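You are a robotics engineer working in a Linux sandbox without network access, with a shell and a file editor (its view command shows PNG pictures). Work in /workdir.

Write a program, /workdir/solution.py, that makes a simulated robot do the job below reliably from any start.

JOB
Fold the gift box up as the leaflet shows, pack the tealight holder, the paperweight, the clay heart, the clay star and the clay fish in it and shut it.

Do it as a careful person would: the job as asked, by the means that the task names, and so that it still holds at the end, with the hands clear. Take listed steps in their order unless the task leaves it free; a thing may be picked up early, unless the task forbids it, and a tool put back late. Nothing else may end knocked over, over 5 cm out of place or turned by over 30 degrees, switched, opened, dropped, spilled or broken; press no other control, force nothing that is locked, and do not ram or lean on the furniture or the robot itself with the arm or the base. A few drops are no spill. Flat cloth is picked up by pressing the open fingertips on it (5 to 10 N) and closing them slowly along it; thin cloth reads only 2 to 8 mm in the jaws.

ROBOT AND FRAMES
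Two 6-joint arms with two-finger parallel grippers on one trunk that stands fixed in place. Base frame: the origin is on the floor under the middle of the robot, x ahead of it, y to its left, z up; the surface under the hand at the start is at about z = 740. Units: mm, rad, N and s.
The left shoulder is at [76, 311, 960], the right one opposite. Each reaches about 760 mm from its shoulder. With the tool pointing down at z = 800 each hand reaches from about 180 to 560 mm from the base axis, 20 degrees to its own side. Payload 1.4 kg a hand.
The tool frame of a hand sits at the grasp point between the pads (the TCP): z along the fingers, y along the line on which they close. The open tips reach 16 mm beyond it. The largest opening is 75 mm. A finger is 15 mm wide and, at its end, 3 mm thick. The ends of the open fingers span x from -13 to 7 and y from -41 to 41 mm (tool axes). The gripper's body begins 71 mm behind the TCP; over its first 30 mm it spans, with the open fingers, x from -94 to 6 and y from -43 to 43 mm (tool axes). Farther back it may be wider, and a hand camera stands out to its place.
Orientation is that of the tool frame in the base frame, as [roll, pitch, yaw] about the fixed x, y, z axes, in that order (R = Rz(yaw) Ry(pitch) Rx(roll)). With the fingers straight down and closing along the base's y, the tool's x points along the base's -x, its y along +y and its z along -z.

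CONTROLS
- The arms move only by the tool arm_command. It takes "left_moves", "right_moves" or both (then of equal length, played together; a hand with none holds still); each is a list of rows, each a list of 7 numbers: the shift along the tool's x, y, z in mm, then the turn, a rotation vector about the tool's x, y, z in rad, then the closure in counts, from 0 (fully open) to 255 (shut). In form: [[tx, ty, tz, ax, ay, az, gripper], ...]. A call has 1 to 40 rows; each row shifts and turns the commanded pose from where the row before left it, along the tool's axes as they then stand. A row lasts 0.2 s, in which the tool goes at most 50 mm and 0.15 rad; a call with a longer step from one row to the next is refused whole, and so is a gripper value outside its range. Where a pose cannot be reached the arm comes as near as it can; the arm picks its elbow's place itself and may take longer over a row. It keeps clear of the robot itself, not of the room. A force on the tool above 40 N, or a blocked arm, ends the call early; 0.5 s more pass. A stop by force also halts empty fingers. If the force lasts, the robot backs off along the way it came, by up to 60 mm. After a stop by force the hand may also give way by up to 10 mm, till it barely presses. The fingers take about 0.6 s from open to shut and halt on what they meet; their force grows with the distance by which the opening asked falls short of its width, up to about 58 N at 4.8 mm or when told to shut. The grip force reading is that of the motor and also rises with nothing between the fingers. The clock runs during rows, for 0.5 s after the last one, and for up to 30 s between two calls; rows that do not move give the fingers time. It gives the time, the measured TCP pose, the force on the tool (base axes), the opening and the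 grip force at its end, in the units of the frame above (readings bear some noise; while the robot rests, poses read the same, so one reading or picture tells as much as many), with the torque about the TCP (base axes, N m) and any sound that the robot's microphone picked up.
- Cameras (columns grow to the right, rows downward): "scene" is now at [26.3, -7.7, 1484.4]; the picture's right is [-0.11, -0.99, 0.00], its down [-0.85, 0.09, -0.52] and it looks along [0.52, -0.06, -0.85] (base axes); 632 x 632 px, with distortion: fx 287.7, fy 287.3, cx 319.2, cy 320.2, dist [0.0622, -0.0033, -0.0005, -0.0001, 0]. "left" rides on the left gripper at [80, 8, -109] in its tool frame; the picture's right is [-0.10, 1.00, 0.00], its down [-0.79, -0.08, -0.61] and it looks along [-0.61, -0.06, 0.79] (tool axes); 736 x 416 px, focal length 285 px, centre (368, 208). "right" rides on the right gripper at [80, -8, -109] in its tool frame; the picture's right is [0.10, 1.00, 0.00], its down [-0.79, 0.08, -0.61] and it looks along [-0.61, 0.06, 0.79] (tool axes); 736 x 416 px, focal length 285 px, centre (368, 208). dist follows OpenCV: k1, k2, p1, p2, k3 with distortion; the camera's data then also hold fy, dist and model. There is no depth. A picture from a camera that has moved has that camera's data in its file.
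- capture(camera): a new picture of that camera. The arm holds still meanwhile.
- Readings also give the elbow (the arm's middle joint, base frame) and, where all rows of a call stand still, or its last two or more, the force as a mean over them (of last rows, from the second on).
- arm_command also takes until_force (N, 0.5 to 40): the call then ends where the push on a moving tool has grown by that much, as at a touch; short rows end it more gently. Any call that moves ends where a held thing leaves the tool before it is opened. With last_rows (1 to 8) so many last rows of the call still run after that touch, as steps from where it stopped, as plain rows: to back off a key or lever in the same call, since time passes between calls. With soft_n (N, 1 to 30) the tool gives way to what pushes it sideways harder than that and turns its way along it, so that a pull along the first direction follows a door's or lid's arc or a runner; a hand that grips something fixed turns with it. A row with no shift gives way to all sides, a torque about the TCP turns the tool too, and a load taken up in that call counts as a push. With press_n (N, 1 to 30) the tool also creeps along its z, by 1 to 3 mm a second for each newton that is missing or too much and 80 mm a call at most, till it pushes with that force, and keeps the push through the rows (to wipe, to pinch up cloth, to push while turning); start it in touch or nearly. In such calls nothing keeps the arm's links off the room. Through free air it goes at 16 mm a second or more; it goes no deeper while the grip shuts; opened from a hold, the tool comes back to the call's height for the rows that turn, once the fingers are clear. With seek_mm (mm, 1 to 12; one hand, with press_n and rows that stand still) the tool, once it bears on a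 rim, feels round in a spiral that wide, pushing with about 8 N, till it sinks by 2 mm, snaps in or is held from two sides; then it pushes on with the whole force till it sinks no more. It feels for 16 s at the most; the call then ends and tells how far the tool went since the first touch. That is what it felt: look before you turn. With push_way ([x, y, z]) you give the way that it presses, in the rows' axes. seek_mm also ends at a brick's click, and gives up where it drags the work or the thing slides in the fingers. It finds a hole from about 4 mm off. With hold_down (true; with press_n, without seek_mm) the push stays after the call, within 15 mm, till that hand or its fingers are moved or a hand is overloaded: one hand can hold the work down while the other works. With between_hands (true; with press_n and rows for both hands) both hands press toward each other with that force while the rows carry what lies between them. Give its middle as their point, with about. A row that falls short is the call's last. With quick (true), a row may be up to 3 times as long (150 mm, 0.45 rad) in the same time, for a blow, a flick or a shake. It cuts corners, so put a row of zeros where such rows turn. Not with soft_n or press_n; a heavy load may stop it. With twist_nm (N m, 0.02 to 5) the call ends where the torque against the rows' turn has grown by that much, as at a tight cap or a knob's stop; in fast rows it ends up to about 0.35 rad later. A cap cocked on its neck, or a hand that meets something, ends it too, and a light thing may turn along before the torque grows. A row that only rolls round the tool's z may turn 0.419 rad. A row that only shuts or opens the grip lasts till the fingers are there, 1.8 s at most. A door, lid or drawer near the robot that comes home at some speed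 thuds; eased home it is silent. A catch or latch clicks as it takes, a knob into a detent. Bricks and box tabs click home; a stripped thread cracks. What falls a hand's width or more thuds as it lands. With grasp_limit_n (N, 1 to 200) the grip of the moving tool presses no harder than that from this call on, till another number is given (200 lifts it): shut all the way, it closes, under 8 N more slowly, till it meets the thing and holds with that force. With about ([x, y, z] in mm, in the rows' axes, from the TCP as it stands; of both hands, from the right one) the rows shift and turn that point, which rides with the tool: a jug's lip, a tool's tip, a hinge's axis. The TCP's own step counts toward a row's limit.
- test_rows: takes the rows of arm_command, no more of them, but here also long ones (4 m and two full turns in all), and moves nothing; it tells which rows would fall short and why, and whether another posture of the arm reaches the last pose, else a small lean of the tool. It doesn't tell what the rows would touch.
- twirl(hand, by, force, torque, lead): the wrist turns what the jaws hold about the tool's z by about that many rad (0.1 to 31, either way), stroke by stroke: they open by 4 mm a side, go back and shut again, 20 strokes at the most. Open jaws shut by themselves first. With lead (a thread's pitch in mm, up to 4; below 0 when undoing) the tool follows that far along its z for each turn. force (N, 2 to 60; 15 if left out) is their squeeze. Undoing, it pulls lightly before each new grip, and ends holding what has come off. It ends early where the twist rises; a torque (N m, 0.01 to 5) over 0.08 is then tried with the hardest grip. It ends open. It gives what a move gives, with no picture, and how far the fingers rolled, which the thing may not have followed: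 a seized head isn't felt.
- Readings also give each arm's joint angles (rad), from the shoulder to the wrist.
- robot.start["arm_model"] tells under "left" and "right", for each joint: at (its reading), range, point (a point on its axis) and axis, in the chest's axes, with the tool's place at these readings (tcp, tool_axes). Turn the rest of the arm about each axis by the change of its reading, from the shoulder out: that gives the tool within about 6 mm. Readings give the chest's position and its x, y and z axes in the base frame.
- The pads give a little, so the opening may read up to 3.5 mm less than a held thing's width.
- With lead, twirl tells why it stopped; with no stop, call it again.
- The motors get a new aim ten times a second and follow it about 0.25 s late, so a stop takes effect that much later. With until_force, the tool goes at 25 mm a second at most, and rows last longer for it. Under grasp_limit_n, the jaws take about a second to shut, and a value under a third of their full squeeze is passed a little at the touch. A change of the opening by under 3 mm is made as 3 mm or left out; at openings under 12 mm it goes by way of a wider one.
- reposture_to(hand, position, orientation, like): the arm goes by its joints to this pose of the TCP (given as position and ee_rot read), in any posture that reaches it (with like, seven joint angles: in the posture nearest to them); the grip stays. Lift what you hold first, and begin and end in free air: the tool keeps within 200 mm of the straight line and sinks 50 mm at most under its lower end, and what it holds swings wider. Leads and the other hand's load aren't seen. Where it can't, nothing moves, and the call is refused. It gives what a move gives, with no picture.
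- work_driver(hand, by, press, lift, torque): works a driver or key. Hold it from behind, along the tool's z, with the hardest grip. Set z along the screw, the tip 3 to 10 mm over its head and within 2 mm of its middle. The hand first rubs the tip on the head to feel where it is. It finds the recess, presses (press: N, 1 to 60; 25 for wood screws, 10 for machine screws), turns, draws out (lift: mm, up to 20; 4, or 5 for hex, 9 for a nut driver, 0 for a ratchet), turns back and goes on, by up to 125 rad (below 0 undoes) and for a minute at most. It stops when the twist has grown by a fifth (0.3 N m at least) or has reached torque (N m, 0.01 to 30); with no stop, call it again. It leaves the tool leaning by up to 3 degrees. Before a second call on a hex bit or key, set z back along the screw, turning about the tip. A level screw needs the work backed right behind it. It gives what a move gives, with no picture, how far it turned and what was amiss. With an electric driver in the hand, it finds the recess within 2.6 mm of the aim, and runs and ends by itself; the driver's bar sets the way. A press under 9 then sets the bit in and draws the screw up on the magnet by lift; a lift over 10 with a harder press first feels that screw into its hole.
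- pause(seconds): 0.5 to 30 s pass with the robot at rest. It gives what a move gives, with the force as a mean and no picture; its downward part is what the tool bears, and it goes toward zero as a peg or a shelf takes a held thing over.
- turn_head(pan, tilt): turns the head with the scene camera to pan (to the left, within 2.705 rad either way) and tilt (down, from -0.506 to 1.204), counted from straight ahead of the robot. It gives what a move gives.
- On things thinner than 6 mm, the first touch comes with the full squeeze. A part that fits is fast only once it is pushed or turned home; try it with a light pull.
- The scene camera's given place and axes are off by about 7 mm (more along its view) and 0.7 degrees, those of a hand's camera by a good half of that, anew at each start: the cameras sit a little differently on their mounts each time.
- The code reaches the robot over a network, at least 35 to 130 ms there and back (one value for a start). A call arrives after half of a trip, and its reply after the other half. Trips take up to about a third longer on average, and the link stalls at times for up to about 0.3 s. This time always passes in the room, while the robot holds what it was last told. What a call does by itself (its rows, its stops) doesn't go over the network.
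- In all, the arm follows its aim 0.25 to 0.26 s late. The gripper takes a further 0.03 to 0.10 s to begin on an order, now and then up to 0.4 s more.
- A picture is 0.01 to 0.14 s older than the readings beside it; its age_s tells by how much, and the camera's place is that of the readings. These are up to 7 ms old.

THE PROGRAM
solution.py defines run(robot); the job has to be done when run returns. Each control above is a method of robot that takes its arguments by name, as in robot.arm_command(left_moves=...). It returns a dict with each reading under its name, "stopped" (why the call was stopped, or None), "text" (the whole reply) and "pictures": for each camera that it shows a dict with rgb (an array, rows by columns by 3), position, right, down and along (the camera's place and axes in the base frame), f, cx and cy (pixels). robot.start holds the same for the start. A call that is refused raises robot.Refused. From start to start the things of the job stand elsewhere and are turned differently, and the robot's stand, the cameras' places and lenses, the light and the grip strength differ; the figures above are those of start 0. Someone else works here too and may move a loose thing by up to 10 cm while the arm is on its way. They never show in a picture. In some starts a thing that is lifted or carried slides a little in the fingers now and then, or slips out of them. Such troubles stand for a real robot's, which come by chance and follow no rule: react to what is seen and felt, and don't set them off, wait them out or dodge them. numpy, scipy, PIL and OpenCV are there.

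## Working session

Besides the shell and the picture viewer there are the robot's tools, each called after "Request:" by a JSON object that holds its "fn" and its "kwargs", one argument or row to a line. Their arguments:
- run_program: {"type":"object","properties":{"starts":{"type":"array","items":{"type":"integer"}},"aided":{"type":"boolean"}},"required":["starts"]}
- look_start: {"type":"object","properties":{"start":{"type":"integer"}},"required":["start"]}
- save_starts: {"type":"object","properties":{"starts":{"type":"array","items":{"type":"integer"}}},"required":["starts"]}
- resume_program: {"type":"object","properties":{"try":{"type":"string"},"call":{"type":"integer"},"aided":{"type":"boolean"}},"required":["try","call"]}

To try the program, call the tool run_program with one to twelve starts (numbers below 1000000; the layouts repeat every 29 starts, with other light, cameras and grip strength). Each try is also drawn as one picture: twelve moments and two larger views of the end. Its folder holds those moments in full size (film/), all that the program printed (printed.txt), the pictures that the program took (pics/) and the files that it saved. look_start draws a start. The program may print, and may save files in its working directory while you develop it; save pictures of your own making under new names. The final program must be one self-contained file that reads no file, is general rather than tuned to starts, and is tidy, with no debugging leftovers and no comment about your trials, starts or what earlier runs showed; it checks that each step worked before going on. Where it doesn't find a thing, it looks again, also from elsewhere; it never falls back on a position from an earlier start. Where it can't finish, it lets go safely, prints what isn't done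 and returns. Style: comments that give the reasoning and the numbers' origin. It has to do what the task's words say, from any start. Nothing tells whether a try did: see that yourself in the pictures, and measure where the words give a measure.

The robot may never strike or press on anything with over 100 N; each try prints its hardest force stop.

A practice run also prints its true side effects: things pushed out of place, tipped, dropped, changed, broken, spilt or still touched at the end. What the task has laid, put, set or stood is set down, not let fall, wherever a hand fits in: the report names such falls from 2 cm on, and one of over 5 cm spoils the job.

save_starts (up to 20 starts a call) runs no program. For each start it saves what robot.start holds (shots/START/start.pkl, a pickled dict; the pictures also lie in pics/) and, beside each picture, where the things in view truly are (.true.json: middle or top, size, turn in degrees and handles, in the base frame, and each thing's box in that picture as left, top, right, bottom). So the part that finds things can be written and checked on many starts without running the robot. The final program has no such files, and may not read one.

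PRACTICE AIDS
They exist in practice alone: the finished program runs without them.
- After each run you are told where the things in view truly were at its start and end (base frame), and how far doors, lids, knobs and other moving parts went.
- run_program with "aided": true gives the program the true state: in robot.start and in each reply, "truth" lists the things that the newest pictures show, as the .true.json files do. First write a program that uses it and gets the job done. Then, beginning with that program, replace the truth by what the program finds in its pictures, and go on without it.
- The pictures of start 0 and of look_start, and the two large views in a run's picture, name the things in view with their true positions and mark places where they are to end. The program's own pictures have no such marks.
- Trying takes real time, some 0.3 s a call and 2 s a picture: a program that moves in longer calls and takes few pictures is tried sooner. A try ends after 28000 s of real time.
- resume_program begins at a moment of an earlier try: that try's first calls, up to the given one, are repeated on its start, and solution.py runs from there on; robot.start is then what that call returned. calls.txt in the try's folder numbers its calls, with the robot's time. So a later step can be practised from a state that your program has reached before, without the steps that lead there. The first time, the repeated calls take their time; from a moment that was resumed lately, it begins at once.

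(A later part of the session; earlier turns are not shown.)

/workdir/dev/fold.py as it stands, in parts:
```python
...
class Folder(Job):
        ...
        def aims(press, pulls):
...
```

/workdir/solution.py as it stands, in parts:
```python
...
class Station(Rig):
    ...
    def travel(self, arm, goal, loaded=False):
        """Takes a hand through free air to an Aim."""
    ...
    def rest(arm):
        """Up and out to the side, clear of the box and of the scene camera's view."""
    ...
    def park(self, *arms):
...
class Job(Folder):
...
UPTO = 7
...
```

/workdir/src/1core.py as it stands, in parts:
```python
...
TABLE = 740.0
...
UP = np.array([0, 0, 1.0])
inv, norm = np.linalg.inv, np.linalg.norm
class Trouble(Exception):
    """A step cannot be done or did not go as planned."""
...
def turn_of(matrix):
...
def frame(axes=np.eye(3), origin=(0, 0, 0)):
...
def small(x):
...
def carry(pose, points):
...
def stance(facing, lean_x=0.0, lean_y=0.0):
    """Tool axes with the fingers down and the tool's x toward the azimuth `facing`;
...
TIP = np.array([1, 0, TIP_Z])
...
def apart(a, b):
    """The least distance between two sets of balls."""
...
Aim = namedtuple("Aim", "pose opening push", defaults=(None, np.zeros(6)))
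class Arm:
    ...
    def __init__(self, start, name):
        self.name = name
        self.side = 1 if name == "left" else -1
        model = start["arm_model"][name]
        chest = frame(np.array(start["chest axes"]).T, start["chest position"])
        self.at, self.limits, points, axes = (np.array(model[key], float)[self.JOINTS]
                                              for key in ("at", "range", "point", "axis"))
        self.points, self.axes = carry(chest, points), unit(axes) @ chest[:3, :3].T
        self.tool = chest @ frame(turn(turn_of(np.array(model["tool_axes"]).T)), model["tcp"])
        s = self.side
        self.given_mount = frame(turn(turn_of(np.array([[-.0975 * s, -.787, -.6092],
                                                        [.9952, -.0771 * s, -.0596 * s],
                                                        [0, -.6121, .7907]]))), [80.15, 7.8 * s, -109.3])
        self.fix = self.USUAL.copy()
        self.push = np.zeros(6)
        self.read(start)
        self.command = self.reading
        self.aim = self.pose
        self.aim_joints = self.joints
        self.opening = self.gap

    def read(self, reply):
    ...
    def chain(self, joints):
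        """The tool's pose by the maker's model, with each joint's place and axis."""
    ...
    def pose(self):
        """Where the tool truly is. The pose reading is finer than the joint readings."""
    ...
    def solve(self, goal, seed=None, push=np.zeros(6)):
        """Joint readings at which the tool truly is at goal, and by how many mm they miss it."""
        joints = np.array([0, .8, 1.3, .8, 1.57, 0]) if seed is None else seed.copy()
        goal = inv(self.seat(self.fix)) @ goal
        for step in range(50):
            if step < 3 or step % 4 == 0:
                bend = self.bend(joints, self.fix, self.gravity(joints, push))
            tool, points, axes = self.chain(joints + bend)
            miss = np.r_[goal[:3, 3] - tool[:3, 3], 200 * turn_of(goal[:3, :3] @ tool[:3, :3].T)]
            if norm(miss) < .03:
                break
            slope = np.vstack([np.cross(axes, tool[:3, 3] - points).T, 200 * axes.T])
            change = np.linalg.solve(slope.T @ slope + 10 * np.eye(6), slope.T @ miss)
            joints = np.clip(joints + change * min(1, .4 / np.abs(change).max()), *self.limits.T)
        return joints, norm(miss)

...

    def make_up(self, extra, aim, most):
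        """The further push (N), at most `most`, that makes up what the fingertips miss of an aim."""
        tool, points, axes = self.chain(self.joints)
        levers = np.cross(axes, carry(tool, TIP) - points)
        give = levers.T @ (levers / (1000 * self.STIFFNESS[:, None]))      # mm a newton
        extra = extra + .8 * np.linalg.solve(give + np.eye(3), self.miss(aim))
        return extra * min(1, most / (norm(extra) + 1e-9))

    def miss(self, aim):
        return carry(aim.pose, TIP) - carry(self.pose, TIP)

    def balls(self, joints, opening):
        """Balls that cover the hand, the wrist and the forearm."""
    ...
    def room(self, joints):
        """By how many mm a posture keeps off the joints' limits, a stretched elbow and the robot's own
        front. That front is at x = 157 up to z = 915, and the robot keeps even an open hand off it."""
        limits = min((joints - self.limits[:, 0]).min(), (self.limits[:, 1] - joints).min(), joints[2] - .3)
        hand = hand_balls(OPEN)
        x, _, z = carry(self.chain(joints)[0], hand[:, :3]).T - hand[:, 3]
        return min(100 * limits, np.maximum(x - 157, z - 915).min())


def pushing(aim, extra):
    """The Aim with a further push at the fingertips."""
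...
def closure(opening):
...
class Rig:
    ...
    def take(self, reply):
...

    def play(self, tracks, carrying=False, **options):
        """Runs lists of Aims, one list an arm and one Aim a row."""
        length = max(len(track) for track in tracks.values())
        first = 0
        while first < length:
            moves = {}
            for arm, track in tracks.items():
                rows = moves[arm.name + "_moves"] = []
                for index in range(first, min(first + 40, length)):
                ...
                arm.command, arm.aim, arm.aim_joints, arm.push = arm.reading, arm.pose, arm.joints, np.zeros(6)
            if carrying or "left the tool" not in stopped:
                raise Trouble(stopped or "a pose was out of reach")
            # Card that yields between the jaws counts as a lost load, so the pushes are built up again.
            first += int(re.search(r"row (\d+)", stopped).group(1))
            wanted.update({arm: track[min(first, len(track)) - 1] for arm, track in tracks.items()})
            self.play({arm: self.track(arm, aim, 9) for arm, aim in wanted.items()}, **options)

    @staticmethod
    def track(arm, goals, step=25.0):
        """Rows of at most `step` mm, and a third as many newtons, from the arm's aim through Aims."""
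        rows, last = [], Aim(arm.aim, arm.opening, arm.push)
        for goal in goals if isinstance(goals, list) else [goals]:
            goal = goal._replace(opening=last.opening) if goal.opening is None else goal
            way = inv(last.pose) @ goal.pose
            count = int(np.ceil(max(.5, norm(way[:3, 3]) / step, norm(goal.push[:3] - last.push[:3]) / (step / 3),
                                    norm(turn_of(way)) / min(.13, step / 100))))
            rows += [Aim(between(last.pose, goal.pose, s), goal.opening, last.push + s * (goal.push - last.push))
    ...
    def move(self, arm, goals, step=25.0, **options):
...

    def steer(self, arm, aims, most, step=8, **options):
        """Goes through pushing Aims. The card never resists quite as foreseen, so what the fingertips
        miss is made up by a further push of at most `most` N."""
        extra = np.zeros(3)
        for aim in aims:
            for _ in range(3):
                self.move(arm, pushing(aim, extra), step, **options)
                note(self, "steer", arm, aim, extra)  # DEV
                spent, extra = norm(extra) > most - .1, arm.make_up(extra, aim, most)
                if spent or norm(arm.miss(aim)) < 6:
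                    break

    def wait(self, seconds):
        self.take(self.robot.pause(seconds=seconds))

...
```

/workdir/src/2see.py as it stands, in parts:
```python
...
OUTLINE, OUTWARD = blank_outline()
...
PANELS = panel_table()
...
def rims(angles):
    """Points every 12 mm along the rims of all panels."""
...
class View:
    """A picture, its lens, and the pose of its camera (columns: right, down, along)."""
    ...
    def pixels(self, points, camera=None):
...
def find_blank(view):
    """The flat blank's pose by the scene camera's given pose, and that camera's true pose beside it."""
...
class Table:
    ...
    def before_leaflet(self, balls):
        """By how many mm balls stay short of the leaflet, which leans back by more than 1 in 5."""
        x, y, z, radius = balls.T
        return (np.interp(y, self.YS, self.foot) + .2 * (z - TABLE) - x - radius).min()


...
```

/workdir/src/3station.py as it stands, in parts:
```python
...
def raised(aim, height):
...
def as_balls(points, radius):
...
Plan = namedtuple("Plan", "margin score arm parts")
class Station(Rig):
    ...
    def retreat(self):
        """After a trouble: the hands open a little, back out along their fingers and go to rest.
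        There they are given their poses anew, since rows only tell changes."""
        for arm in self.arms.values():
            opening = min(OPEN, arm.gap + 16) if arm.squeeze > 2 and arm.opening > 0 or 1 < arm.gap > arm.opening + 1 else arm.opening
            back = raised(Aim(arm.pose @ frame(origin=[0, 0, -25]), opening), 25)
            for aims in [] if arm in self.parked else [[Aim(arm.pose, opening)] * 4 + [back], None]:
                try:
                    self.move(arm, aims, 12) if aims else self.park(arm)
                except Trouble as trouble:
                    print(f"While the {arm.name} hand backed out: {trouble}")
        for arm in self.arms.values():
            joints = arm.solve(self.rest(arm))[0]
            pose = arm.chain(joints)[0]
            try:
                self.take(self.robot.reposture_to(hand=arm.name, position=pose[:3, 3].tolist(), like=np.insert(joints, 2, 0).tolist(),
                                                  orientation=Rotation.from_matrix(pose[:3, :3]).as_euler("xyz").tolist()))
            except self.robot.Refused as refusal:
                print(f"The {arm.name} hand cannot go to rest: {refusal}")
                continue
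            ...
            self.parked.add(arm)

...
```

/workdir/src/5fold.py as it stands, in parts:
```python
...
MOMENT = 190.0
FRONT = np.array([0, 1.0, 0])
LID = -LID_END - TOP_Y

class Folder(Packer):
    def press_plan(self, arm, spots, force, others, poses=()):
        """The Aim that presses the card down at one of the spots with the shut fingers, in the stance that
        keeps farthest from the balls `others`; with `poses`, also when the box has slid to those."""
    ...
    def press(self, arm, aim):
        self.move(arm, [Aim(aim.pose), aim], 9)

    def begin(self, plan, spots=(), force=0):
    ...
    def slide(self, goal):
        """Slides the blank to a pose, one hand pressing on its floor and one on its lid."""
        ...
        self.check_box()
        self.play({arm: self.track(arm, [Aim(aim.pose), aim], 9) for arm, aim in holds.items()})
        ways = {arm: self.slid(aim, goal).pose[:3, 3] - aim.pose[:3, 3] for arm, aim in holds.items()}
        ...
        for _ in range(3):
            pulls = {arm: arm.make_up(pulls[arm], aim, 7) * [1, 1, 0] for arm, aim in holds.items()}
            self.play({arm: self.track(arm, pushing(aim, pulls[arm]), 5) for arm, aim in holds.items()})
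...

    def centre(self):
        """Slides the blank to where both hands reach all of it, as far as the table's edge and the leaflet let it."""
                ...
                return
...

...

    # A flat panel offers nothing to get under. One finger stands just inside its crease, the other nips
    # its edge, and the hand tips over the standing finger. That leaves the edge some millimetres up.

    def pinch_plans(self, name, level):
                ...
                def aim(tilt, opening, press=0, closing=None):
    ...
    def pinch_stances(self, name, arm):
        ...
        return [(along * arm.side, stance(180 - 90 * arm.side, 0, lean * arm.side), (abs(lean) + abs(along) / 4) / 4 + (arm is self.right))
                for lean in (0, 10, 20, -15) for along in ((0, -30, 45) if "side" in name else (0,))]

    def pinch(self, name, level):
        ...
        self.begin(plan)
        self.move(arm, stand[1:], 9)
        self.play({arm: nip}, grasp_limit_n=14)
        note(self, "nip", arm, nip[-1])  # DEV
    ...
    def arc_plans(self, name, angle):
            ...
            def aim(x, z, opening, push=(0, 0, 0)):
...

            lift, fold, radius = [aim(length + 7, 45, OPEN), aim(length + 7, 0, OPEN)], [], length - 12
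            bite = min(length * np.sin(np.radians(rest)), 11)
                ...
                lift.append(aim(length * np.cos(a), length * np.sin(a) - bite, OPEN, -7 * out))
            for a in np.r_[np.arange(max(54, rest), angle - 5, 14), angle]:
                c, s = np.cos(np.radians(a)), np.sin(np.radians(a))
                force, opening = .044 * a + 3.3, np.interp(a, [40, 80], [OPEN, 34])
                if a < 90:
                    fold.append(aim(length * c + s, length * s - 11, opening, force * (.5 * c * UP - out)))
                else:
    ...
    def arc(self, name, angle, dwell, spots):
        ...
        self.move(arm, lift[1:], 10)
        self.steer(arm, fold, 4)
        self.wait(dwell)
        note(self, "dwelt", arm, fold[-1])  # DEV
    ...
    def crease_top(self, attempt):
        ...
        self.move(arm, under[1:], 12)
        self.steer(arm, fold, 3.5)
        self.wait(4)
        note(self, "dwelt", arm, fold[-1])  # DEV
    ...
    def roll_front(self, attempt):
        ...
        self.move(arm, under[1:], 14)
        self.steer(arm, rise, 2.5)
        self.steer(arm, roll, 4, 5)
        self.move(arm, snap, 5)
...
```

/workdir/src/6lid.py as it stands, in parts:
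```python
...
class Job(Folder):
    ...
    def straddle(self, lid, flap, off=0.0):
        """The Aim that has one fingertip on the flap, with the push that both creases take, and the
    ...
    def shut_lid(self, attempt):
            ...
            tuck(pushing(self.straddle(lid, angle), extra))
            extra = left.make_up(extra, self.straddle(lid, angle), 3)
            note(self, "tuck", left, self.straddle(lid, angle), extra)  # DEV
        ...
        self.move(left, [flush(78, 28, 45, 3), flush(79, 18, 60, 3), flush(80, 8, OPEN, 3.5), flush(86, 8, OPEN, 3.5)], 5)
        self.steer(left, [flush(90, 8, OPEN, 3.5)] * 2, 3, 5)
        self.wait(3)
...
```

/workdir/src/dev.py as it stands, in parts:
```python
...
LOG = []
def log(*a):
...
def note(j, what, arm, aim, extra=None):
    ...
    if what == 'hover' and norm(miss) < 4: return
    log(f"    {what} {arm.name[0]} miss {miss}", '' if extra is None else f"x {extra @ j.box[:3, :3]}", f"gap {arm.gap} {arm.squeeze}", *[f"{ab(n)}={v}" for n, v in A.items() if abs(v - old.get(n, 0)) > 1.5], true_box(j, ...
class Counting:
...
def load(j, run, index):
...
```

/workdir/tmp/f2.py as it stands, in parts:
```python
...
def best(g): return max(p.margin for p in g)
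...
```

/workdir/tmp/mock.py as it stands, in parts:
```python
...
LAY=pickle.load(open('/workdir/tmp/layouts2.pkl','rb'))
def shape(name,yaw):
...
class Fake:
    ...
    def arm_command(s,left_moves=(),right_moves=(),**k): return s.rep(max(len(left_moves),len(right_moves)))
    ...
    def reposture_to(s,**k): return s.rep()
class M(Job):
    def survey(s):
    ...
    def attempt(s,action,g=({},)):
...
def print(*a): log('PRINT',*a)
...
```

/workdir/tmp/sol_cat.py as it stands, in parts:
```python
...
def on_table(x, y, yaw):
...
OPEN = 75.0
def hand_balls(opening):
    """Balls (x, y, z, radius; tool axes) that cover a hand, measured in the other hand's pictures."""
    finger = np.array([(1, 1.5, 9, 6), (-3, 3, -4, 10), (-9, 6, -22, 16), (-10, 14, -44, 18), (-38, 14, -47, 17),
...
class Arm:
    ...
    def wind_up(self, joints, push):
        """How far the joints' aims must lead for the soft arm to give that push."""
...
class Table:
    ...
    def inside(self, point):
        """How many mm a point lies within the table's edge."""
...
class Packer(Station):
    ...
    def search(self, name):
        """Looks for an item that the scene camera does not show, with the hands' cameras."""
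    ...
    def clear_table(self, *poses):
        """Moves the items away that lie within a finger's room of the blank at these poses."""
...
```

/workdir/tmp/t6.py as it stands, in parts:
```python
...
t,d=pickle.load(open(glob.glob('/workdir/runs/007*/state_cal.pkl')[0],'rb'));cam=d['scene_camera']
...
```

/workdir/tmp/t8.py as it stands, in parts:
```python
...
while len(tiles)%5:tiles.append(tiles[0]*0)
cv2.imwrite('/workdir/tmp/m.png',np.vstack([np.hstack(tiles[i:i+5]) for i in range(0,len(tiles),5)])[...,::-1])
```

```bash
cd /workdir; pkill -f tmp/mock.py; python - <<'E'
s=open('src/1core.py').read()
s=s.replace("slope.T @ slope + 10 * np.eye(6), slope.T @ miss)","slope.T @ slope + (10 + miss @ miss / 2) * np.eye(6), slope.T @ miss)")
s=s.replace("            joints = np.clip(joints + change * min(1, .4 / np.abs(change).max()), *self.limits.T)\n","            joints = np.clip(joints + change, *self.limits.T)\n")
s=s.replace("        self.points, self.axes = carry(chest","        self.limits[2, 0] = .2      # a stretched elbow would not know which way to bend\n        self.points, self.axes = carry(chest")
s=s.replace("""min((joints - self.limits[:, 0]).min(), (self.limits[:, 1] - joints).min(), joints[2] - .3)""","""np.minimum(joints - self.limits[:, 0], self.limits[:, 1] - joints) @ np.diag([100, 100, 28, 100, 100, 100])""")
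s=s.replace("return min(100 * limits, np.maximum","return min(*limits, np.maximum")
open('src/1core.py','w').write(s)
E
cat > src/mk.sh <<'E'
#!/bin/bash
# mk.sh [UPTO [RUN INDEX]]  dev build (EXP=file appends an experiment);   mk.sh final  -> clean solution.py
cd /workdir/src
if [ "$1" = final ]; then cat [1-7]*.py | grep -v '# DEV' > ../solution.py; exit; fi
{ cat [1-6]*.py dev.py; echo "UPTO = ${1:-None}"; [ -n "$2" ] && echo "FROM = ('$2', $3)" || echo "FROM = None"; [ -n "$EXP" ] && cat ../$EXP; } > ../solution.py
exit 0
E
cat > dev/x1.py <<'E'
def run(robot):
    j = Job(robot); a = j.left
    def dif(p, q): d = inv(p) @ q; return f"{(q - p)[:3, 3]} {np.degrees(p[:3,:3] @ turn_of(d))}"
    j.park(); log('parked', dif(a.command, a.reading))
    far = Aim(frame(stance(90, 0, 20), [480, 0, 800]), 75)
    j.travel(a, far); log('far', dif(a.command, a.reading)); j.park(); log('parked', dif(a.command, a.reading))
    for k in range(2):
        if k: j.travel(a, far)
        joints = a.solve(j.rest(a))[0]; pose = a.chain(joints)[0]
        r = robot.reposture_to(hand='left', position=pose[:3, 3].tolist(), like=np.insert(joints, 2, 0).tolist(), orientation=Rotation.from_matrix(pose[:3, :3]).as_euler("xyz").tolist())
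        j.take(r); log('rep', dif(pose, a.reading), r['text'][:0]); m = a.reading
        a.command, a.aim, a.aim_joints = pose, j.rest(a), joints
        j.move(a, Aim(a.aim)); log('still', dif(pose, a.reading))
        j.travel(a, far); log('far: target', dif(a.command, a.reading), 'measured', dif(m @ inv(pose) @ a.command, a.reading)); j.park(); log('parked', dif(a.command, a.reading))
    # extent of the robot's front
    a = j.right
    for z in (760, 670):
        out = []
        for y in (-450, -350, -300, -250, -200, -150, -100, 0, 100):
            lo, hi = 100, 300
            while hi - lo > 4:
                x = (lo + hi) / 2
                w = frame(stance(270), [330, y, 800]); g = frame(stance(270), [x, y, z])
                rows = [[*map(float, np.r_[d[:3, 3], turn_of(d)]), 0] for d in (inv(a.command) @ w, inv(w) @ g)]
                t = robot.test_rows(right_moves=rows)['text']
                if 'short' in t and 'no row' not in t.lower(): lo = x; last = t
                else: hi = x
            out.append(f"{y}:{hi:.0f}")
        log(z, *out)
    log(t[:300]); log(last[:400])
E
EXP=dev/x1.py src/mk.sh
```

```text
(no output)
```

Request:
{"fn": "run_program", "kwargs": {
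  "starts": [22]
}}

```text
start 22: the program ran to its end; ended at 66 s after 120 calls; force stops 0; side effects: none; picture: runs/062_start22/film.png
truly, at the start (base frame, mm): gift box middle [349.0, 9.0, 741.0], turned -174.0 degrees; tealight holder middle [384.0, -489.0, 749.0], turned 94.0 degrees; gift box inside top [349.0, 7.0, 743.0], turned -174.0 degrees; paperweight middle [482.0, -448.0, 749.0], turned 83.0 degrees; clay heart middle [223.0, 355.0, 748.0], turned 31.0 degrees; clay star middle [296.0, 278.0, 748.0], turned 166.0 degrees; clay fish middle [635.0, 208.0, 748.0], turned -89.0 degrees; gift box front wall middle [338.0, 121.0, 741.0], turned to -0.0 degrees (shut 90.0, open 0.0); gift box wall top middle [335.0, 150.0, 741.0], turned to -0.0 degrees (shut 90.0, open 0.0); gift box inner wall middle [332.0, 178.0, 741.0], turned to -0.0 degrees (shut 90.0, open 0.0); gift box right front ear middle [216.0, 109.0, 741.0], turned to -0.0 degrees (shut 90.0, open 0.0); gift box right side middle [227.0, -3.0, 741.0], turned to 0.0 degrees (shut 90.0, open 0.0); gift box left front ear middle [459.0, 133.0, 741.0], turned to -0.0 degrees (shut 90.0, open 0.0); gift box left side middle [470.0, 21.0, 741.0], turned to 0.0 degrees (shut 90.0, open 0.0); gift box right back ear middle [238.0, -114.0, 741.0], turned to 0.0 degrees (shut 90.0, open 0.0); gift box right lid wing middle [259.0, -223.0, 741.0], turned to 0.0 degrees (shut 90.0, open 0.0)
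truly, at the end (base frame, mm): gift box middle [349.0, 9.0, 741.0], turned -174.0 degrees; tealight holder middle [384.0, -489.0, 749.0], turned 94.0 degrees; gift box inside top [349.0, 7.0, 743.0], turned -174.0 degrees; paperweight middle [482.0, -448.0, 749.0], turned 83.0 degrees; clay heart middle [223.0, 355.0, 748.0], turned 31.0 degrees; clay star middle [296.0, 278.0, 748.0], turned 166.0 degrees; clay fish middle [635.0, 208.0, 748.0], turned -89.0 degrees; gift box lid flap middle [380.0, -311.0, 741.0], turned to 0.0 degrees (shut 90.0, open 0.0); gift box right lid wing middle [259.0, -223.0, 741.0], turned to 0.0 degrees (shut 90.0, open 0.0); gift box lid middle [370.0, -209.0, 741.0], turned to 0.0 degrees (shut 90.0, open 0.0); gift box inner wall middle [332.0, 178.0, 741.0], turned to -0.0 degrees (shut 90.0, open 0.0); gift box wall top middle [335.0, 150.0, 741.0], turned to -0.0 degrees (shut 90.0, open 0.0); gift box left lid wing middle [481.0, -202.0, 741.0], turned to 0.0 degrees (shut 90.0, open 0.0); gift box front wall middle [338.0, 121.0, 741.0], turned to -0.0 degrees (shut 90.0, open 0.0); gift box right back ear middle [238.0, -114.0, 741.0], turned to 0.0 degrees (shut 90.0, open 0.0); gift box right front ear middle [216.0, 109.0, 741.0], turned to -0.0 degrees (shut 90.0, open 0.0)
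truly, parts that move: gift box front wall turns from 90 (shut) to 0 (open) degrees: -0 at the start, -0 to -0 on the way, -0 at the end; gift box wall top turns from 90 (shut) to 0 (open) degrees: -0 at the start, -0 to -0 on the way, -0 at the end; gift box inner wall turns from 90 (shut) to 0 (open) degrees: -0 at the start, -0 to -0 on the way, -0 at the end; gift box right front ear turns from 90 (shut) to 0 (open) degrees: -0 at the start, -0 to -0 on the way, -0 at the end; gift box right side turns from 90 (shut) to 0 (open) degrees: 0 at the start, 0 to 0 on the way, 0 at the end; gift box left front ear turns from 90 (shut) to 0 (open) degrees: -0 at the start, -0 to -0 on the way, -0 at the end; gift box left side turns from 90 (shut) to 0 (open) degrees: 0 at the start, 0 to 0 on the way, 0 at the end; gift box right back ear turns from 90 (shut) to 0 (open) degrees: 0 at the start, 0 to 0 on the way, 0 at the end
```

```bash
cd /workdir; dev/o | cut -c1-420
```

```text
15:41
parked [ 0.6 -0.5 -0.6] [-0.1  0.2 -0.1]
far [-1.4  0.8  1.6] [ 0.  -0.1 -0. ]
parked [ 1.   1.6 -0.4] [-0.1  0.1 -0.1]
rep [ 0.6  0.7 -0.8] [-0.1  0.2 -0.1] 
still [ 0.9 -0.3 -1. ] [-0.1  0.2 -0.1]
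far: target [0.4 0.7 2.3] [-0.1 -0.2  0.4] measured [0.8 0.4 2.8] [-0.  -0.4  0.5]
parked [ 1.   0.9 -1. ] [ 0.  -0.  -0.1]
rep [ 0.5  0.2 -1.7] [-0.   0.  -0.1] 
still [ 0.3 -0.2 -1.5] [-0.1  0.1 -0.1]
far: target [0.6 1.6 2. ] [0.2 0.1 0. ] measured [1.3 1.8 3.6] [0.2 0.1 0.2]
parked [ 0.5  1.8 -0.4] [-0.2 -0.2 -0.2]
760 -450:253 -350:228 -300:228 -250:228 -200:228 -150:228 -100:228 0:228 100:228
670 -450:253 -350:194 -300:194 -250:194 -200:194 -150:191 -100:191 0:191 100:191
every row is in reach
right hand would fall short: row 2 (row 2: the arm would meet the robot's body; short by 7.0 mm and 0.0 rad; no clear posture reaches the last pose from here; it does with the tool turned by [-0.192, 0.192, 0.0] rad about the base axes)
```

```bash
cd /workdir; cat > dev/mont.py <<'E'
"""mont.py RUN cols scale idx.. [crop x0,y0,x1,y1]: montage of logged pictures -> tmp/m.png ; no idx lists them"""
import sys, pickle, glob, cv2, numpy as np
L = pickle.load(open(glob.glob(f'/workdir/runs/{sys.argv[1]}*/log.pkl')[0], 'rb'))
if len(sys.argv) == 2:
    print(' '.join(f"{i}:{c[0]}{d.get('t', '')}" for i, (c, d, r) in enumerate(L))); sys.exit()
cols, sc = int(sys.argv[2]), float(sys.argv[3]); crop = [a for a in sys.argv[4:] if ',' in a]
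T = []
for i in [int(a) for a in sys.argv[4:] if ',' not in a]:
    c, d, r = L[i]; im = r['pictures'][c]['rgb']
    if c == 'scene': x0, y0, x1, y1 = map(int, crop[0].split(',')) if crop else (190, 190, 490, 410); im = im[y0:y1, x0:x1]
    im = cv2.resize(im, None, fx=sc * 300 / im.shape[1], fy=sc * 300 / im.shape[1], interpolation=cv2.INTER_CUBIC).copy()
    cv2.putText(im, str(i), (4, 16), 0, .6, (255, 255, 0), 2); T.append(im)
h = max(t.shape[0] for t in T); T = [np.pad(t, ((0, h - t.shape[0]), (0, 0), (0, 0))) for t in T]
while len(T) % cols: T.append(T[0] * 0)
cv2.imwrite('/workdir/tmp/m.png', np.vstack([np.hstack(T[i:i + cols]) for i in range(0, len(T), cols)])[..., ::-1])
E
python dev/mont.py 061; python dev/mont.py 061 2 1.6 16 18 140,150,490,410
```

```text
0:s 1:r 2:s 3:s 4:s 5:s 6:s 7:s 8:s 9:s 10:s 11:s 12:s 13:s 14:s 15:s 16:s 17:s 18:s 19:s 20:s 21:s 22:s
```

View /workdir/tmp/m.png

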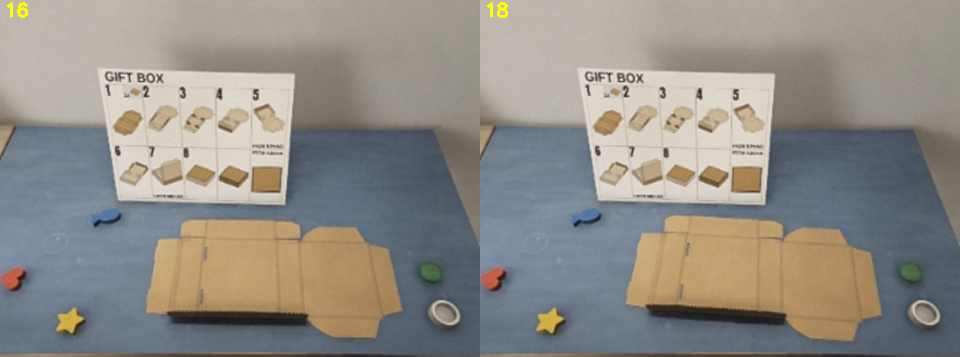

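```bash
cd /workdir; python dev/mont.py 061 2 1.6 15 17 140,130,460,410
```

```text
(no output)
```

View /workdir/tmp/m.png

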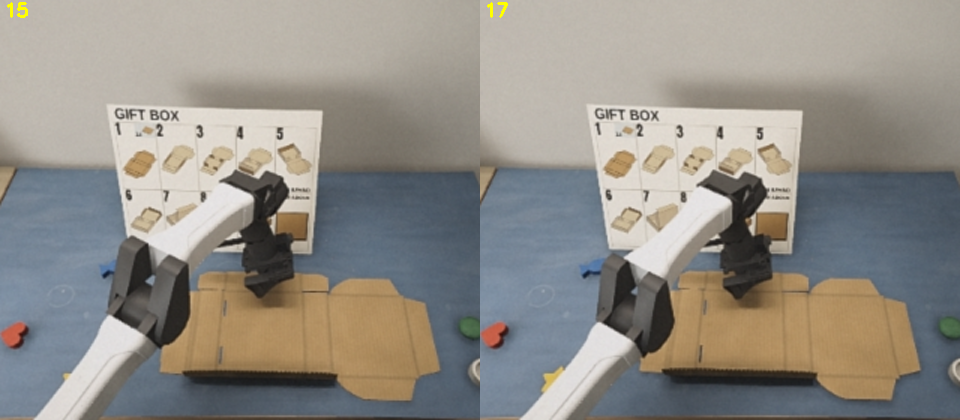

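```bash
cd /workdir; cat > tmp/f3.py <<'E'
exec(open('/workdir/tmp/mock.py').read().split("if __name__")[0])
f=Fake(pickle.load(open(f'/workdir/shots/18/start.pkl','rb'))); j=M(f); f.job=j; j.L=dict(LAY[18],edge=150,leaf=900); j.survey()
P=builtins.print
d=pickle.load(open('/workdir/runs/061_start18/state_5.pkl','rb'))
for cal in (0,1):
  if cal:
    for n,a in d['arms'].items(): j.arms[n].fix=a['fix']
  j.box=on_table(395,10,0)
  for name in ('near side','far side'):
    P(name,*[f"{p.arm.name[0]}{p.margin:.0f}" for p in j.pinch_plans(name,-3.5)])
  p=list(j.pinch_plans('near side',-3.5))[0]; a=p.arm; aim=p.parts[0][2]; q=a.solve(aim.pose,None,aim.push)[0]
  P(aim.pose[:3,3],a.chain(q)[0][:3,3],a.chain(q+a.wind_up(q,aim.push))[0][:3,3],np.degrees(a.chain(q+a.wind_up(q,aim.push))[0][:3,2]),q)
E
OMP_NUM_THREADS=1 python tmp/f3.py
cat > dev/x1.py <<'E'
def run(robot):
    j = Job(robot); a = j.right; j.park()
    for name, ax in (('270', stance(270)), ('270 in10', stance(270, -10)), ('270 out10', stance(270, 10)), ('180', stance(180)), ('0', stance(20))):
        out = []
        for z in (640, 660, 670, 680, 690, 700, 710, 720, 740, 780, 840, 880, 920)[::1 if name[0] == '2' else 2]:
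            lo, hi = 120, 300
            while hi - lo > 1.5:
                x = (lo + hi) / 2
                w = frame(ax, [330, -100, z]); g = frame(ax, [x, -100, z])
                rows = [[*map(float, np.r_[d[:3, 3], turn_of(d)]), 0] for d in (inv(a.command) @ w, inv(w) @ g)]
                t = robot.test_rows(right_moves=rows)['text']
                if 'short' in t: lo = x; last = t
                else: hi = x
            b = hand_balls(OPEN); m = carry(frame(ax, [hi, -100, z]), b[:, :3])
            out.append(f"{z}:{hi:.0f}{'' if 'body' in last else '?'}({(m[:, 0] - b[:, 3]).min():.0f})")
        log(name, *out)
    j.survey(); log(np.interp(np.arange(-400, 250, 50), j.table.YS, j.table.foot), j.box[:2, 3], [next(x for x in range(100, 600) if j.table.inside([x, y]) > 0) for y in (-200, 0, 200)], {n: i.middle[:2] for n, i in j.items.items()})
    pickle.dump(LOG, open('log.pkl', 'wb'))
E
EXP=dev/x1.py src/mk.sh
```

```text
near side l6 l7 l6 l-3 l-2 l-5 l-14 l-10 l-17 l15 l-11 l19 r7 r7 r6 r-2 r-1 r-4 r-12 r-8 r-15 r6 r-37 r19
far side l-65 l-51 l-24 l-52 l-41 l-12 l-11 l-20 l16 l-62 l-74 l-44 r-47 r-59 r-65 r-94 r-44 r-18 r-17 r-55 r12 r-70 r-83 r-52
[270.6   9.2 755.5] [270.3   8.  755.3] [226.   31.6 706.7] [ -8.3   2.  -56.7] [ 1.   0.7  1.8  0.6  1.6 -0.5]
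near side l-12 l-12 l-13 l-20 l-20 l-22 l-23 l-20 l-28 l-2 l-2 l-1 r-3 r-3 r-4 r-12 r-11 r-13 r-19 r-16 r-25 r8 r2 r9
far side l-30 l-42 l-17 l-16 l-56 l14 l15 l1 l22 l-53 l-66 l-35 r-63 r-54 r-131 r-25 r-99 r4 r6 r-156 r18 r-61 r-74 r-64
[270.6   9.2 755.5] [256.3 -16.6 756.7] [207.9  22.8 707.6] [ -8.2   0.7 -56.7] [ 1.1  0.7  1.8  0.5  1.6 -0.5]
```

Request:
{"fn": "run_program", "kwargs": {
  "starts": [22],
  "aided": true
}}

```text
start 22: the program ran to its end; ended at 45 s after 374 calls; force stops 0; side effects: none; picture: runs/063_start22/film.png
truly, at the start (base frame, mm): gift box middle [349.0, 9.0, 741.0], turned -174.0 degrees; tealight holder middle [384.0, -489.0, 749.0], turned 94.0 degrees; gift box inside top [349.0, 7.0, 743.0], turned -174.0 degrees; paperweight middle [482.0, -448.0, 749.0], turned 83.0 degrees; clay heart middle [223.0, 355.0, 748.0], turned 31.0 degrees; clay star middle [296.0, 278.0, 748.0], turned 166.0 degrees; clay fish middle [635.0, 208.0, 748.0], turned -89.0 degrees; gift box front wall middle [338.0, 121.0, 741.0], turned to -0.0 degrees (shut 90.0, open 0.0); gift box wall top middle [335.0, 150.0, 741.0], turned to -0.0 degrees (shut 90.0, open 0.0); gift box inner wall middle [332.0, 178.0, 741.0], turned to -0.0 degrees (shut 90.0, open 0.0); gift box right front ear middle [216.0, 109.0, 741.0], turned to -0.0 degrees (shut 90.0, open 0.0); gift box right side middle [227.0, -3.0, 741.0], turned to 0.0 degrees (shut 90.0, open 0.0); gift box left front ear middle [459.0, 133.0, 741.0], turned to -0.0 degrees (shut 90.0, open 0.0); gift box left side middle [470.0, 21.0, 741.0], turned to 0.0 degrees (shut 90.0, open 0.0); gift box right back ear middle [238.0, -114.0, 741.0], turned to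 0.0 degrees (shut 90.0, open 0.0); gift box right lid wing middle [259.0, -223.0, 741.0], turned to 0.0 degrees (shut 90.0, open 0.0)
truly, at the end (base frame, mm): gift box middle [349.0, 9.0, 741.0], turned -174.0 degrees; tealight holder middle [384.0, -489.0, 749.0], turned 94.0 degrees; gift box inside top [349.0, 7.0, 743.0], turned -174.0 degrees; paperweight middle [482.0, -448.0, 749.0], turned 83.0 degrees; clay heart middle [223.0, 355.0, 748.0], turned 31.0 degrees; clay star middle [296.0, 278.0, 748.0], turned 166.0 degrees; clay fish middle [635.0, 208.0, 748.0], turned -89.0 degrees; gift box lid flap middle [380.0, -311.0, 741.0], turned to 0.0 degrees (shut 90.0, open 0.0); gift box right lid wing middle [259.0, -223.0, 741.0], turned to 0.0 degrees (shut 90.0, open 0.0); gift box lid middle [370.0, -209.0, 741.0], turned to 0.0 degrees (shut 90.0, open 0.0); gift box inner wall middle [332.0, 178.0, 741.0], turned to -0.0 degrees (shut 90.0, open 0.0); gift box wall top middle [335.0, 150.0, 741.0], turned to -0.0 degrees (shut 90.0, open 0.0); gift box left lid wing middle [481.0, -202.0, 741.0], turned to 0.0 degrees (shut 90.0, open 0.0); gift box front wall middle [338.0, 121.0, 741.0], turned to -0.0 degrees (shut 90.0, open 0.0); gift box right back ear middle [238.0, -114.0, 741.0], turned to 0.0 degrees (shut 90.0, open 0.0); gift box right front ear middle [216.0, 109.0, 741.0], turned to -0.0 degrees (shut 90.0, open 0.0)
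truly, parts that move: gift box front wall turns from 90 (shut) to 0 (open) degrees: -0 at the start, -0 to -0 on the way, -0 at the end; gift box wall top turns from 90 (shut) to 0 (open) degrees: -0 at the start, -0 to -0 on the way, -0 at the end; gift box inner wall turns from 90 (shut) to 0 (open) degrees: -0 at the start, -0 to -0 on the way, -0 at the end; gift box right front ear turns from 90 (shut) to 0 (open) degrees: -0 at the start, -0 to -0 on the way, -0 at the end; gift box right side turns from 90 (shut) to 0 (open) degrees: 0 at the start, 0 to 0 on the way, 0 at the end; gift box left front ear turns from 90 (shut) to 0 (open) degrees: -0 at the start, -0 to -0 on the way, -0 at the end; gift box left side turns from 90 (shut) to 0 (open) degrees: 0 at the start, 0 to 0 on the way, 0 at the end; gift box right back ear turns from 90 (shut) to 0 (open) degrees: 0 at the start, 0 to 0 on the way, 0 at the end
```

```bash
cd /workdir; dev/o | cut -c1-420;  python dev/mont.py 063 1 3 0 100,120,540,440
```

```text
15:45
270 640:207(136) 660:192(120) 670:192(120) 680:192(120) 690:192(120) 700:192(120) 710:206(134) 720:206(134) 740:225(154) 780:225(154) 840:210(138) 880:121(50) 920:121(50)
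270 in10 640:240(158) 660:232(151) 670:224(143) 680:223(141) 690:221(140) 700:220(138) 710:217(136) 720:221(140) 740:235(154) 780:235(154) 840:218(137) 880:199(117) 920:121(40)
270 out10 640:176(115) 660:166(105) 670:169(108) 680:171(110) 690:172(111) 700:190(129) 710:192(131) 720:214(153) 740:216(155) 780:216(155) 840:206(145) 880:127(66) 920:121(60)
180 640:162(52) 670:262(152) 690:263(153) 710:263(153) 740:259(149) 840:168(58) 920:121(11)
0 640:300?(194) 670:300?(194) 690:300?(194) 710:300?(194) 740:300?(194) 840:300?(194) 920:300?(194)
[ 762.  614.  529.  529.  529.  529.  532.  538.  541.  544.  544.  550. 2000.] [332.    3.8] [168, 167, 167] {'clay fish': array([618.4, 204.7]), 'tealight holder': array([ 369.4, -494.7]), 'paperweight': array([ 466.9, -453.6]), 'clay heart': array([204.1, 352.5]), 'clay star': array([279.7, 274. ])}
```

View /workdir/tmp/m.png

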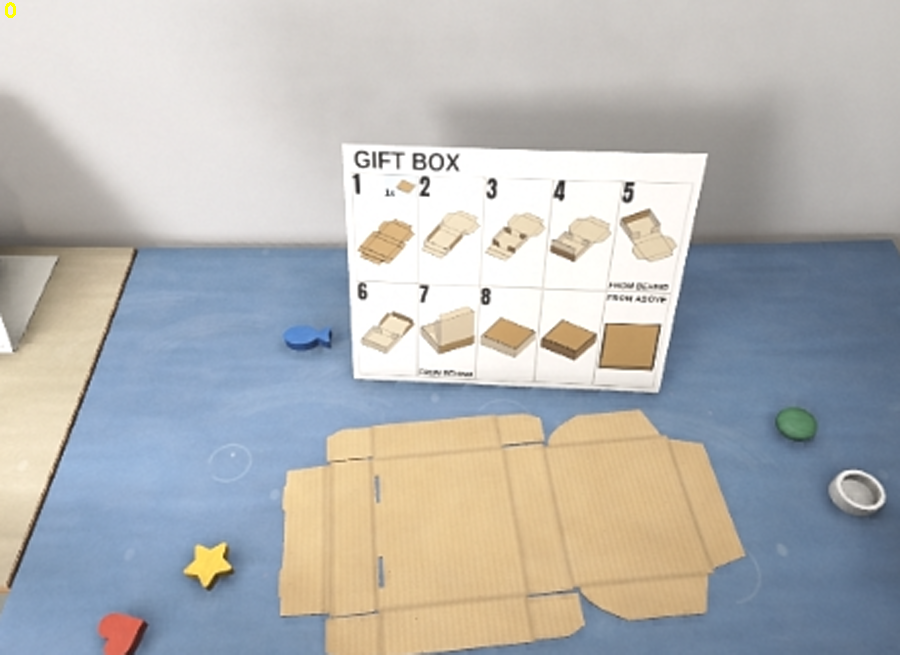

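```bash
cd /workdir; cat > tmp/l1.py <<'E'
exec(open('/workdir/src/1core.py').read()); exec(open('/workdir/src/2see.py').read())
import pickle
c,d,r=pickle.load(open('/workdir/runs/063_start22/log.pkl','rb'))[0]
v=View(r['pictures']['scene']); v.camera=find_blank(v)[1]
px=np.array([(352,378),(657,392),(343,143),(707,153)])*440/900+[100,120]-.5
def pts(x):
    P=on_table(x[0],x[1],x[2]); h=x[5]*np.array([np.sin(x[3]),0,np.cos(x[3])])
    return carry(P,np.array([[0,x[4]/2,0],[0,-x[4]/2,0],h+[0,x[4]/2,0],h+[0,-x[4]/2,0]]))
f=least_squares(lambda x:(v.pixels(pts(x))-px).ravel(),[540,-80,0,.2,420,297]); print(f.x.round(2),f.fun.round(1))
E
python tmp/l1.py
```

```text
[ 5.3829e+02 -7.8140e+01 -7.0000e-02  5.3000e-01  4.2295e+02  3.0335e+02] [ 0.6 -0.2  0.3  0.2 -0.5 -0.2 -0.3  0.2]
```

```bash
cd /workdir; python - <<'E'
def sub(f,a,b,c=1):
    s=open(f).read(); assert a in s,(f,a[:60]); open(f,'w').write(s.replace(a,b) if c==0 else s.replace(a,b,c))
def span(f,a,b,new):
    s=open(f).read(); i=s.index(a); k=s.index(b,i); open(f,'w').write(s[:i]+new+s[k:])
open('/workdir/tmp/ed.py','w').write('''
def sub(f,a,b,c=1):
    f='/workdir/src/'+f; s=open(f).read(); assert a in s,(f,a[:60]); open(f,'w').write(s.replace(a,b) if c==0 else s.replace(a,b,c))
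def span(f,a,b,new):
    f='/workdir/src/'+f; s=open(f).read(); i=s.index(a); k=s.index(b,i) if b else len(s); open(f,'w').write(s[:i]+new+s[k:])
''')
exec(open('/workdir/tmp/ed.py').read())
span('1core.py','    def play(self','    @staticmethod\n    def track','''    def rows(self, aims):
        """The rows that take each arm to its Aim. The robot allows 50 mm and 0.15 rad a row."""
        goals, rows = {}, []
        for arm, aim in aims.items():
            arm.aim, arm.opening, arm.push = aim
            arm.aim_joints, miss = arm.solve(arm.aim, arm.aim_joints, arm.push)
            if miss > 1: log("  !! miss", arm.name, round(miss, 1), arm.aim_joints.round(2))  # DEV
            goals[arm] = arm.chain(arm.aim_joints + arm.wind_up(arm.aim_joints, arm.push))[0]
        near = apart(*[a.balls(a.aim_joints, a.opening) for a in self.arms.values()]); self.nearest = min(near, getattr(self, "nearest", 999))  # DEV
        ways = [inv(arm.command) @ goal for arm, goal in goals.items()]
        for left in range(int(max(max(norm(way[:3, 3]) / 49, norm(turn_of(way)) / .148) for way in ways)) + 1, 0, -1):
            rows.append({})
            for arm, goal in goals.items():
                way = inv(arm.command) @ goal
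                row = np.r_[way[:3, 3], turn_of(way)] / left
                arm.command = arm.command @ small(row)
                rows[-1][arm.name + "_moves"] = [*row.tolist(), closure(arm.opening)]
        return rows

    def play(self, tracks, carrying=False, **options):
        """Runs lists of Aims together, one list an arm."""
        steps = [{arm: track[min(index, len(track) - 1)] for arm, track in tracks.items()}
                 for index in range(max(map(len, tracks.values())))]
        rows = [(index, row) for index, aims in enumerate(steps) for row in self.rows(aims)]
        for first in range(0, len(rows), 40):
            part = [row for _, row in rows[first:first + 40]]
            self.take(self.robot.arm_command(**{key: [row[key] for row in part] for key in part[0]}, **options))
            stopped = self.reply["stopped"] or ""
            if not stopped and "out of reach" not in self.reply["text"]:
                continue
            # The robot's own aims have left ours: after a stop, those of both hands are where the hands are.
            wanted = {arm: Aim(arm.aim, arm.opening, arm.push) for arm in self.arms.values()}
            for arm in self.arms.values() if stopped else tracks:
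                arm.command, arm.aim, arm.aim_joints, arm.push = arm.reading, arm.pose, arm.joints, np.zeros(6)
            if carrying or "left the tool" not in stopped:
                raise Trouble(stopped or "a pose was out of reach")
            # Card that yields between the jaws counts as a lost load, so the pushes are built up again.
            index = rows[min(first + int(re.search(r"row (\\d+)", stopped).group(1)), len(rows)) - 1][0]
            self.play({arm: self.track(arm, aim, 9) for arm, aim in {**wanted, **steps[index]}.items()}, **options)
            return self.play({arm: [aims[arm] for aims in steps[index:]] for arm in tracks}, **options)

''')
span('1core.py','    def steer(self','    def wait(','''    def steer(self, arm, aims, most, crease, step=8):
        """Goes through pushing Aims. The card never resists quite as foreseen, so what the fingertips
        miss across the crease is made up by a further push of at most `most` N."""
        extra, across = np.zeros(3), np.eye(3) - np.outer(crease, crease)
        for aim in aims:
            for _ in range(3):
                self.move(arm, pushing(aim, extra), step)
                note(self, "steer", arm, aim, extra)  # DEV
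                spent, extra = norm(extra) > most - .1, arm.make_up(extra, aim, most, across)
                if spent or norm(across @ arm.miss(aim)) < 6:
                    break

''')
span('1core.py','    def make_up(','    def miss(','''    def make_up(self, extra, aim, most, plane):
        """The further push (N), at most `most`, that makes up what the fingertips miss of an aim.
        Both count only in a plane, given as the matrix that projects onto it."""
        tool, points, axes = self.chain(self.joints)
        levers = np.cross(axes, carry(tool, TIP) - points) @ plane
        give = levers.T @ (levers / (1000 * self.STIFFNESS[:, None]))      # mm a newton
        extra = extra + .8 * np.linalg.solve(give + np.eye(3), plane @ self.miss(aim))
        return extra * min(1, most / (norm(extra) + 1e-9))

''')
sub('2see.py','which leans back by more than 1 in 5','which leans back by 30 degrees')
sub('2see.py','self.foot) + .2 * (z - TABLE) - x - radius','self.foot) + .5 * (z - TABLE) - x - 1.1 * radius')
sub('3station.py','back = raised(Aim(arm.pose @ frame(origin=[0, 0, -25]), opening), 25)','back = Aim(arm.pose @ frame(origin=[0, 0, -12]), opening)')
f='5fold.py'
sub(f,'arm.make_up(pulls[arm], aim, 7) * [1, 1, 0]','arm.make_up(pulls[arm], aim, 8, np.diag([1, 1, 0]))')
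sub(f,'            pulls = {arm: arm.make_up','            for arm in holds: note(self, "slid", arm, holds[arm], pulls[arm])  # DEV\n            pulls = {arm: arm.make_up')
sub(f,'        self.move(arm, [Aim(aim.pose), aim], 9)\n','        self.move(arm, landing(aim), 9)\n')
sub(f,'self.track(arm, [Aim(aim.pose), aim], 9)','self.track(arm, landing(aim), 9)')
sub(f,'\n\nclass Folder','''

def landing(aim):
    """Aims that touch down before they press; a hand that arrives with its full push would strike."""
    return [aim._replace(push=aim.push * newtons / norm(aim.push[:3])) for newtons in (0, 0, .7, 1.5, 3)] + [aim]


class Folder''')
sub(f,'        self.move(arm, stand[1:], 9)\n','        self.press(arm, stand[-1])\n')
span(f,'    def centre(','    # A flat panel offers','''    def place_for(self, planner, places):
        """The first of the places (x, y) at which the planner finds 10 mm to spare, or else the best."""
        here, options = self.box, []
        for x, y in places:
            self.box = on_table(x, y, 0)
            if self.table.inside([x, y]) > 50 and self.table.before_leaflet(as_balls(carry(self.box, rims(self.angles)), 0)) > 3:
                options.append((max(plan.margin for plan in planner()), -len(options), self.box))
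                if options[-1][0] >= 10:
                    break
        self.box = here
        if not options or max(options)[0] < 3:
            raise Trouble("the hands have no room for the next fold")
        return max(options)[2]

    def centre(self):
        """Slides the blank square and midway between the arms. It lies as near as its near side allows,
        because its far side is at the end of their reach."""
        goal = self.place_for(lambda: self.pinch_plans("near side", 0), [(x, MIDWAY) for x in range(360, 500, 7)])
        for _ in range(4):
            if np.abs(carry(inv(goal) @ self.box, OUTLINE) - OUTLINE).max() < 12:
                return
            self.attempt(lambda: self.slide(goal))

    def prepare(self, planner):
        """The planner's best Plan. Where that has too little to spare, the box is first slid to a better place."""
        for _ in range(4):
            self.clear_table()
            plan = max(planner(), key=lambda plan: plan.score - 100 * (plan.margin < 3))
            log("  plan", plan.arm.name, round(plan.margin, 1), round(plan.score, 1), plan.parts[0][0].pose[:3, 2])  # DEV
            if plan.margin >= 3:
                return plan
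            goal = self.place_for(planner, [(self.box[0, 3] + way * dx, MIDWAY + dy) for dy in (0, -35, 35)
                                            for dx in (0, 10, 20, 30, 45, 60, 80) for way in (-1, 1)][1:])
            self.attempt(lambda: self.slide(goal))
        raise Trouble("the box does not slide to where the hands have room")

''')
sub(f,'FRONT = np.array','MIDWAY = 10.0        # the y at which both hands reach their ears\nFRONT = np.array')
sub(f,'for lean in (0, 10, 20, -15) for along in ((0, -30, 45) if "side" in name else (0,))]','for lean, along in (((0, 0), (10, 45), (20, 0), (20, 45), (-15, 45), (-25, 45)) if "side" in name else ((0, 0), (10, 0), (20, 0), (-15, 0)))]')
sub(f,'''            for a in np.r_[np.arange(max(54, rest), angle - 5, 14), angle]:''','''            for a in np.r_[np.arange(max(52, rest + 10), angle - 5, 12), angle]:''')
sub(f,'force, opening = .044 * a + 3.3,','force, opening = np.interp(a, [50, 90, 150], [6, 5.5, 8]),')
sub(f,'length * s - 11, opening','length * s - 14, opening')
sub(f,'radius = [aim(length + 7, 45, OPEN), aim(length + 7, 0, OPEN)], [], length - 12','radius = [aim(length + 7, 45, OPEN), aim(length + 7, 0, OPEN)], [], length - 13')
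sub(f,'''        self.steer(arm, fold, 4)
''','''        self.steer(arm, fold, 3.5, self.box[:3, :3] @ np.cross(PANELS[name].out, UP))
        if "side" in name:
            # The ears meet the walls and stop a side at 140 degrees; a firmer push bends them aside.
            self.move(arm, fold[-1]._replace(push=1.5 * fold[-1].push), 5)
''')
sub(f,'self.steer(arm, fold, 3.5)\n','self.steer(arm, fold, 3.5, self.box[:3, 0])\n')
sub(f,'self.steer(arm, rise, 2.5)','self.steer(arm, rise, 2.5, self.box[:3, 0])')
sub(f,'self.steer(arm, roll, 4, 5)','self.steer(arm, roll, 4, self.box[:3, 0], 5)')
sub('6lid.py','left.make_up(extra, self.straddle(lid, angle), 3)','left.make_up(extra, self.straddle(lid, angle), 3, np.diag([0, 1, 1]))')
sub('6lid.py','* 2, 3, 5)','* 2, 3, self.box[:3, 0], 5)')
sub('dev.py','''f"x {extra @ j.box[:3, :3]}",''','''f"x {extra @ j.box[:3, :3]} F {-arm.force @ j.box[:3, :3]}",''')
E
src/mk.sh 11 061 5; export OMP_NUM_THREADS=1; (python tmp/mock.py q 22 5 4 14 27 15 10 19 20 0 9 16 2 25 12 > tmp/mock1.txt 2>&1 &) ; sleep 20; cat tmp/mock1.txt
```

```text
(no output)
```

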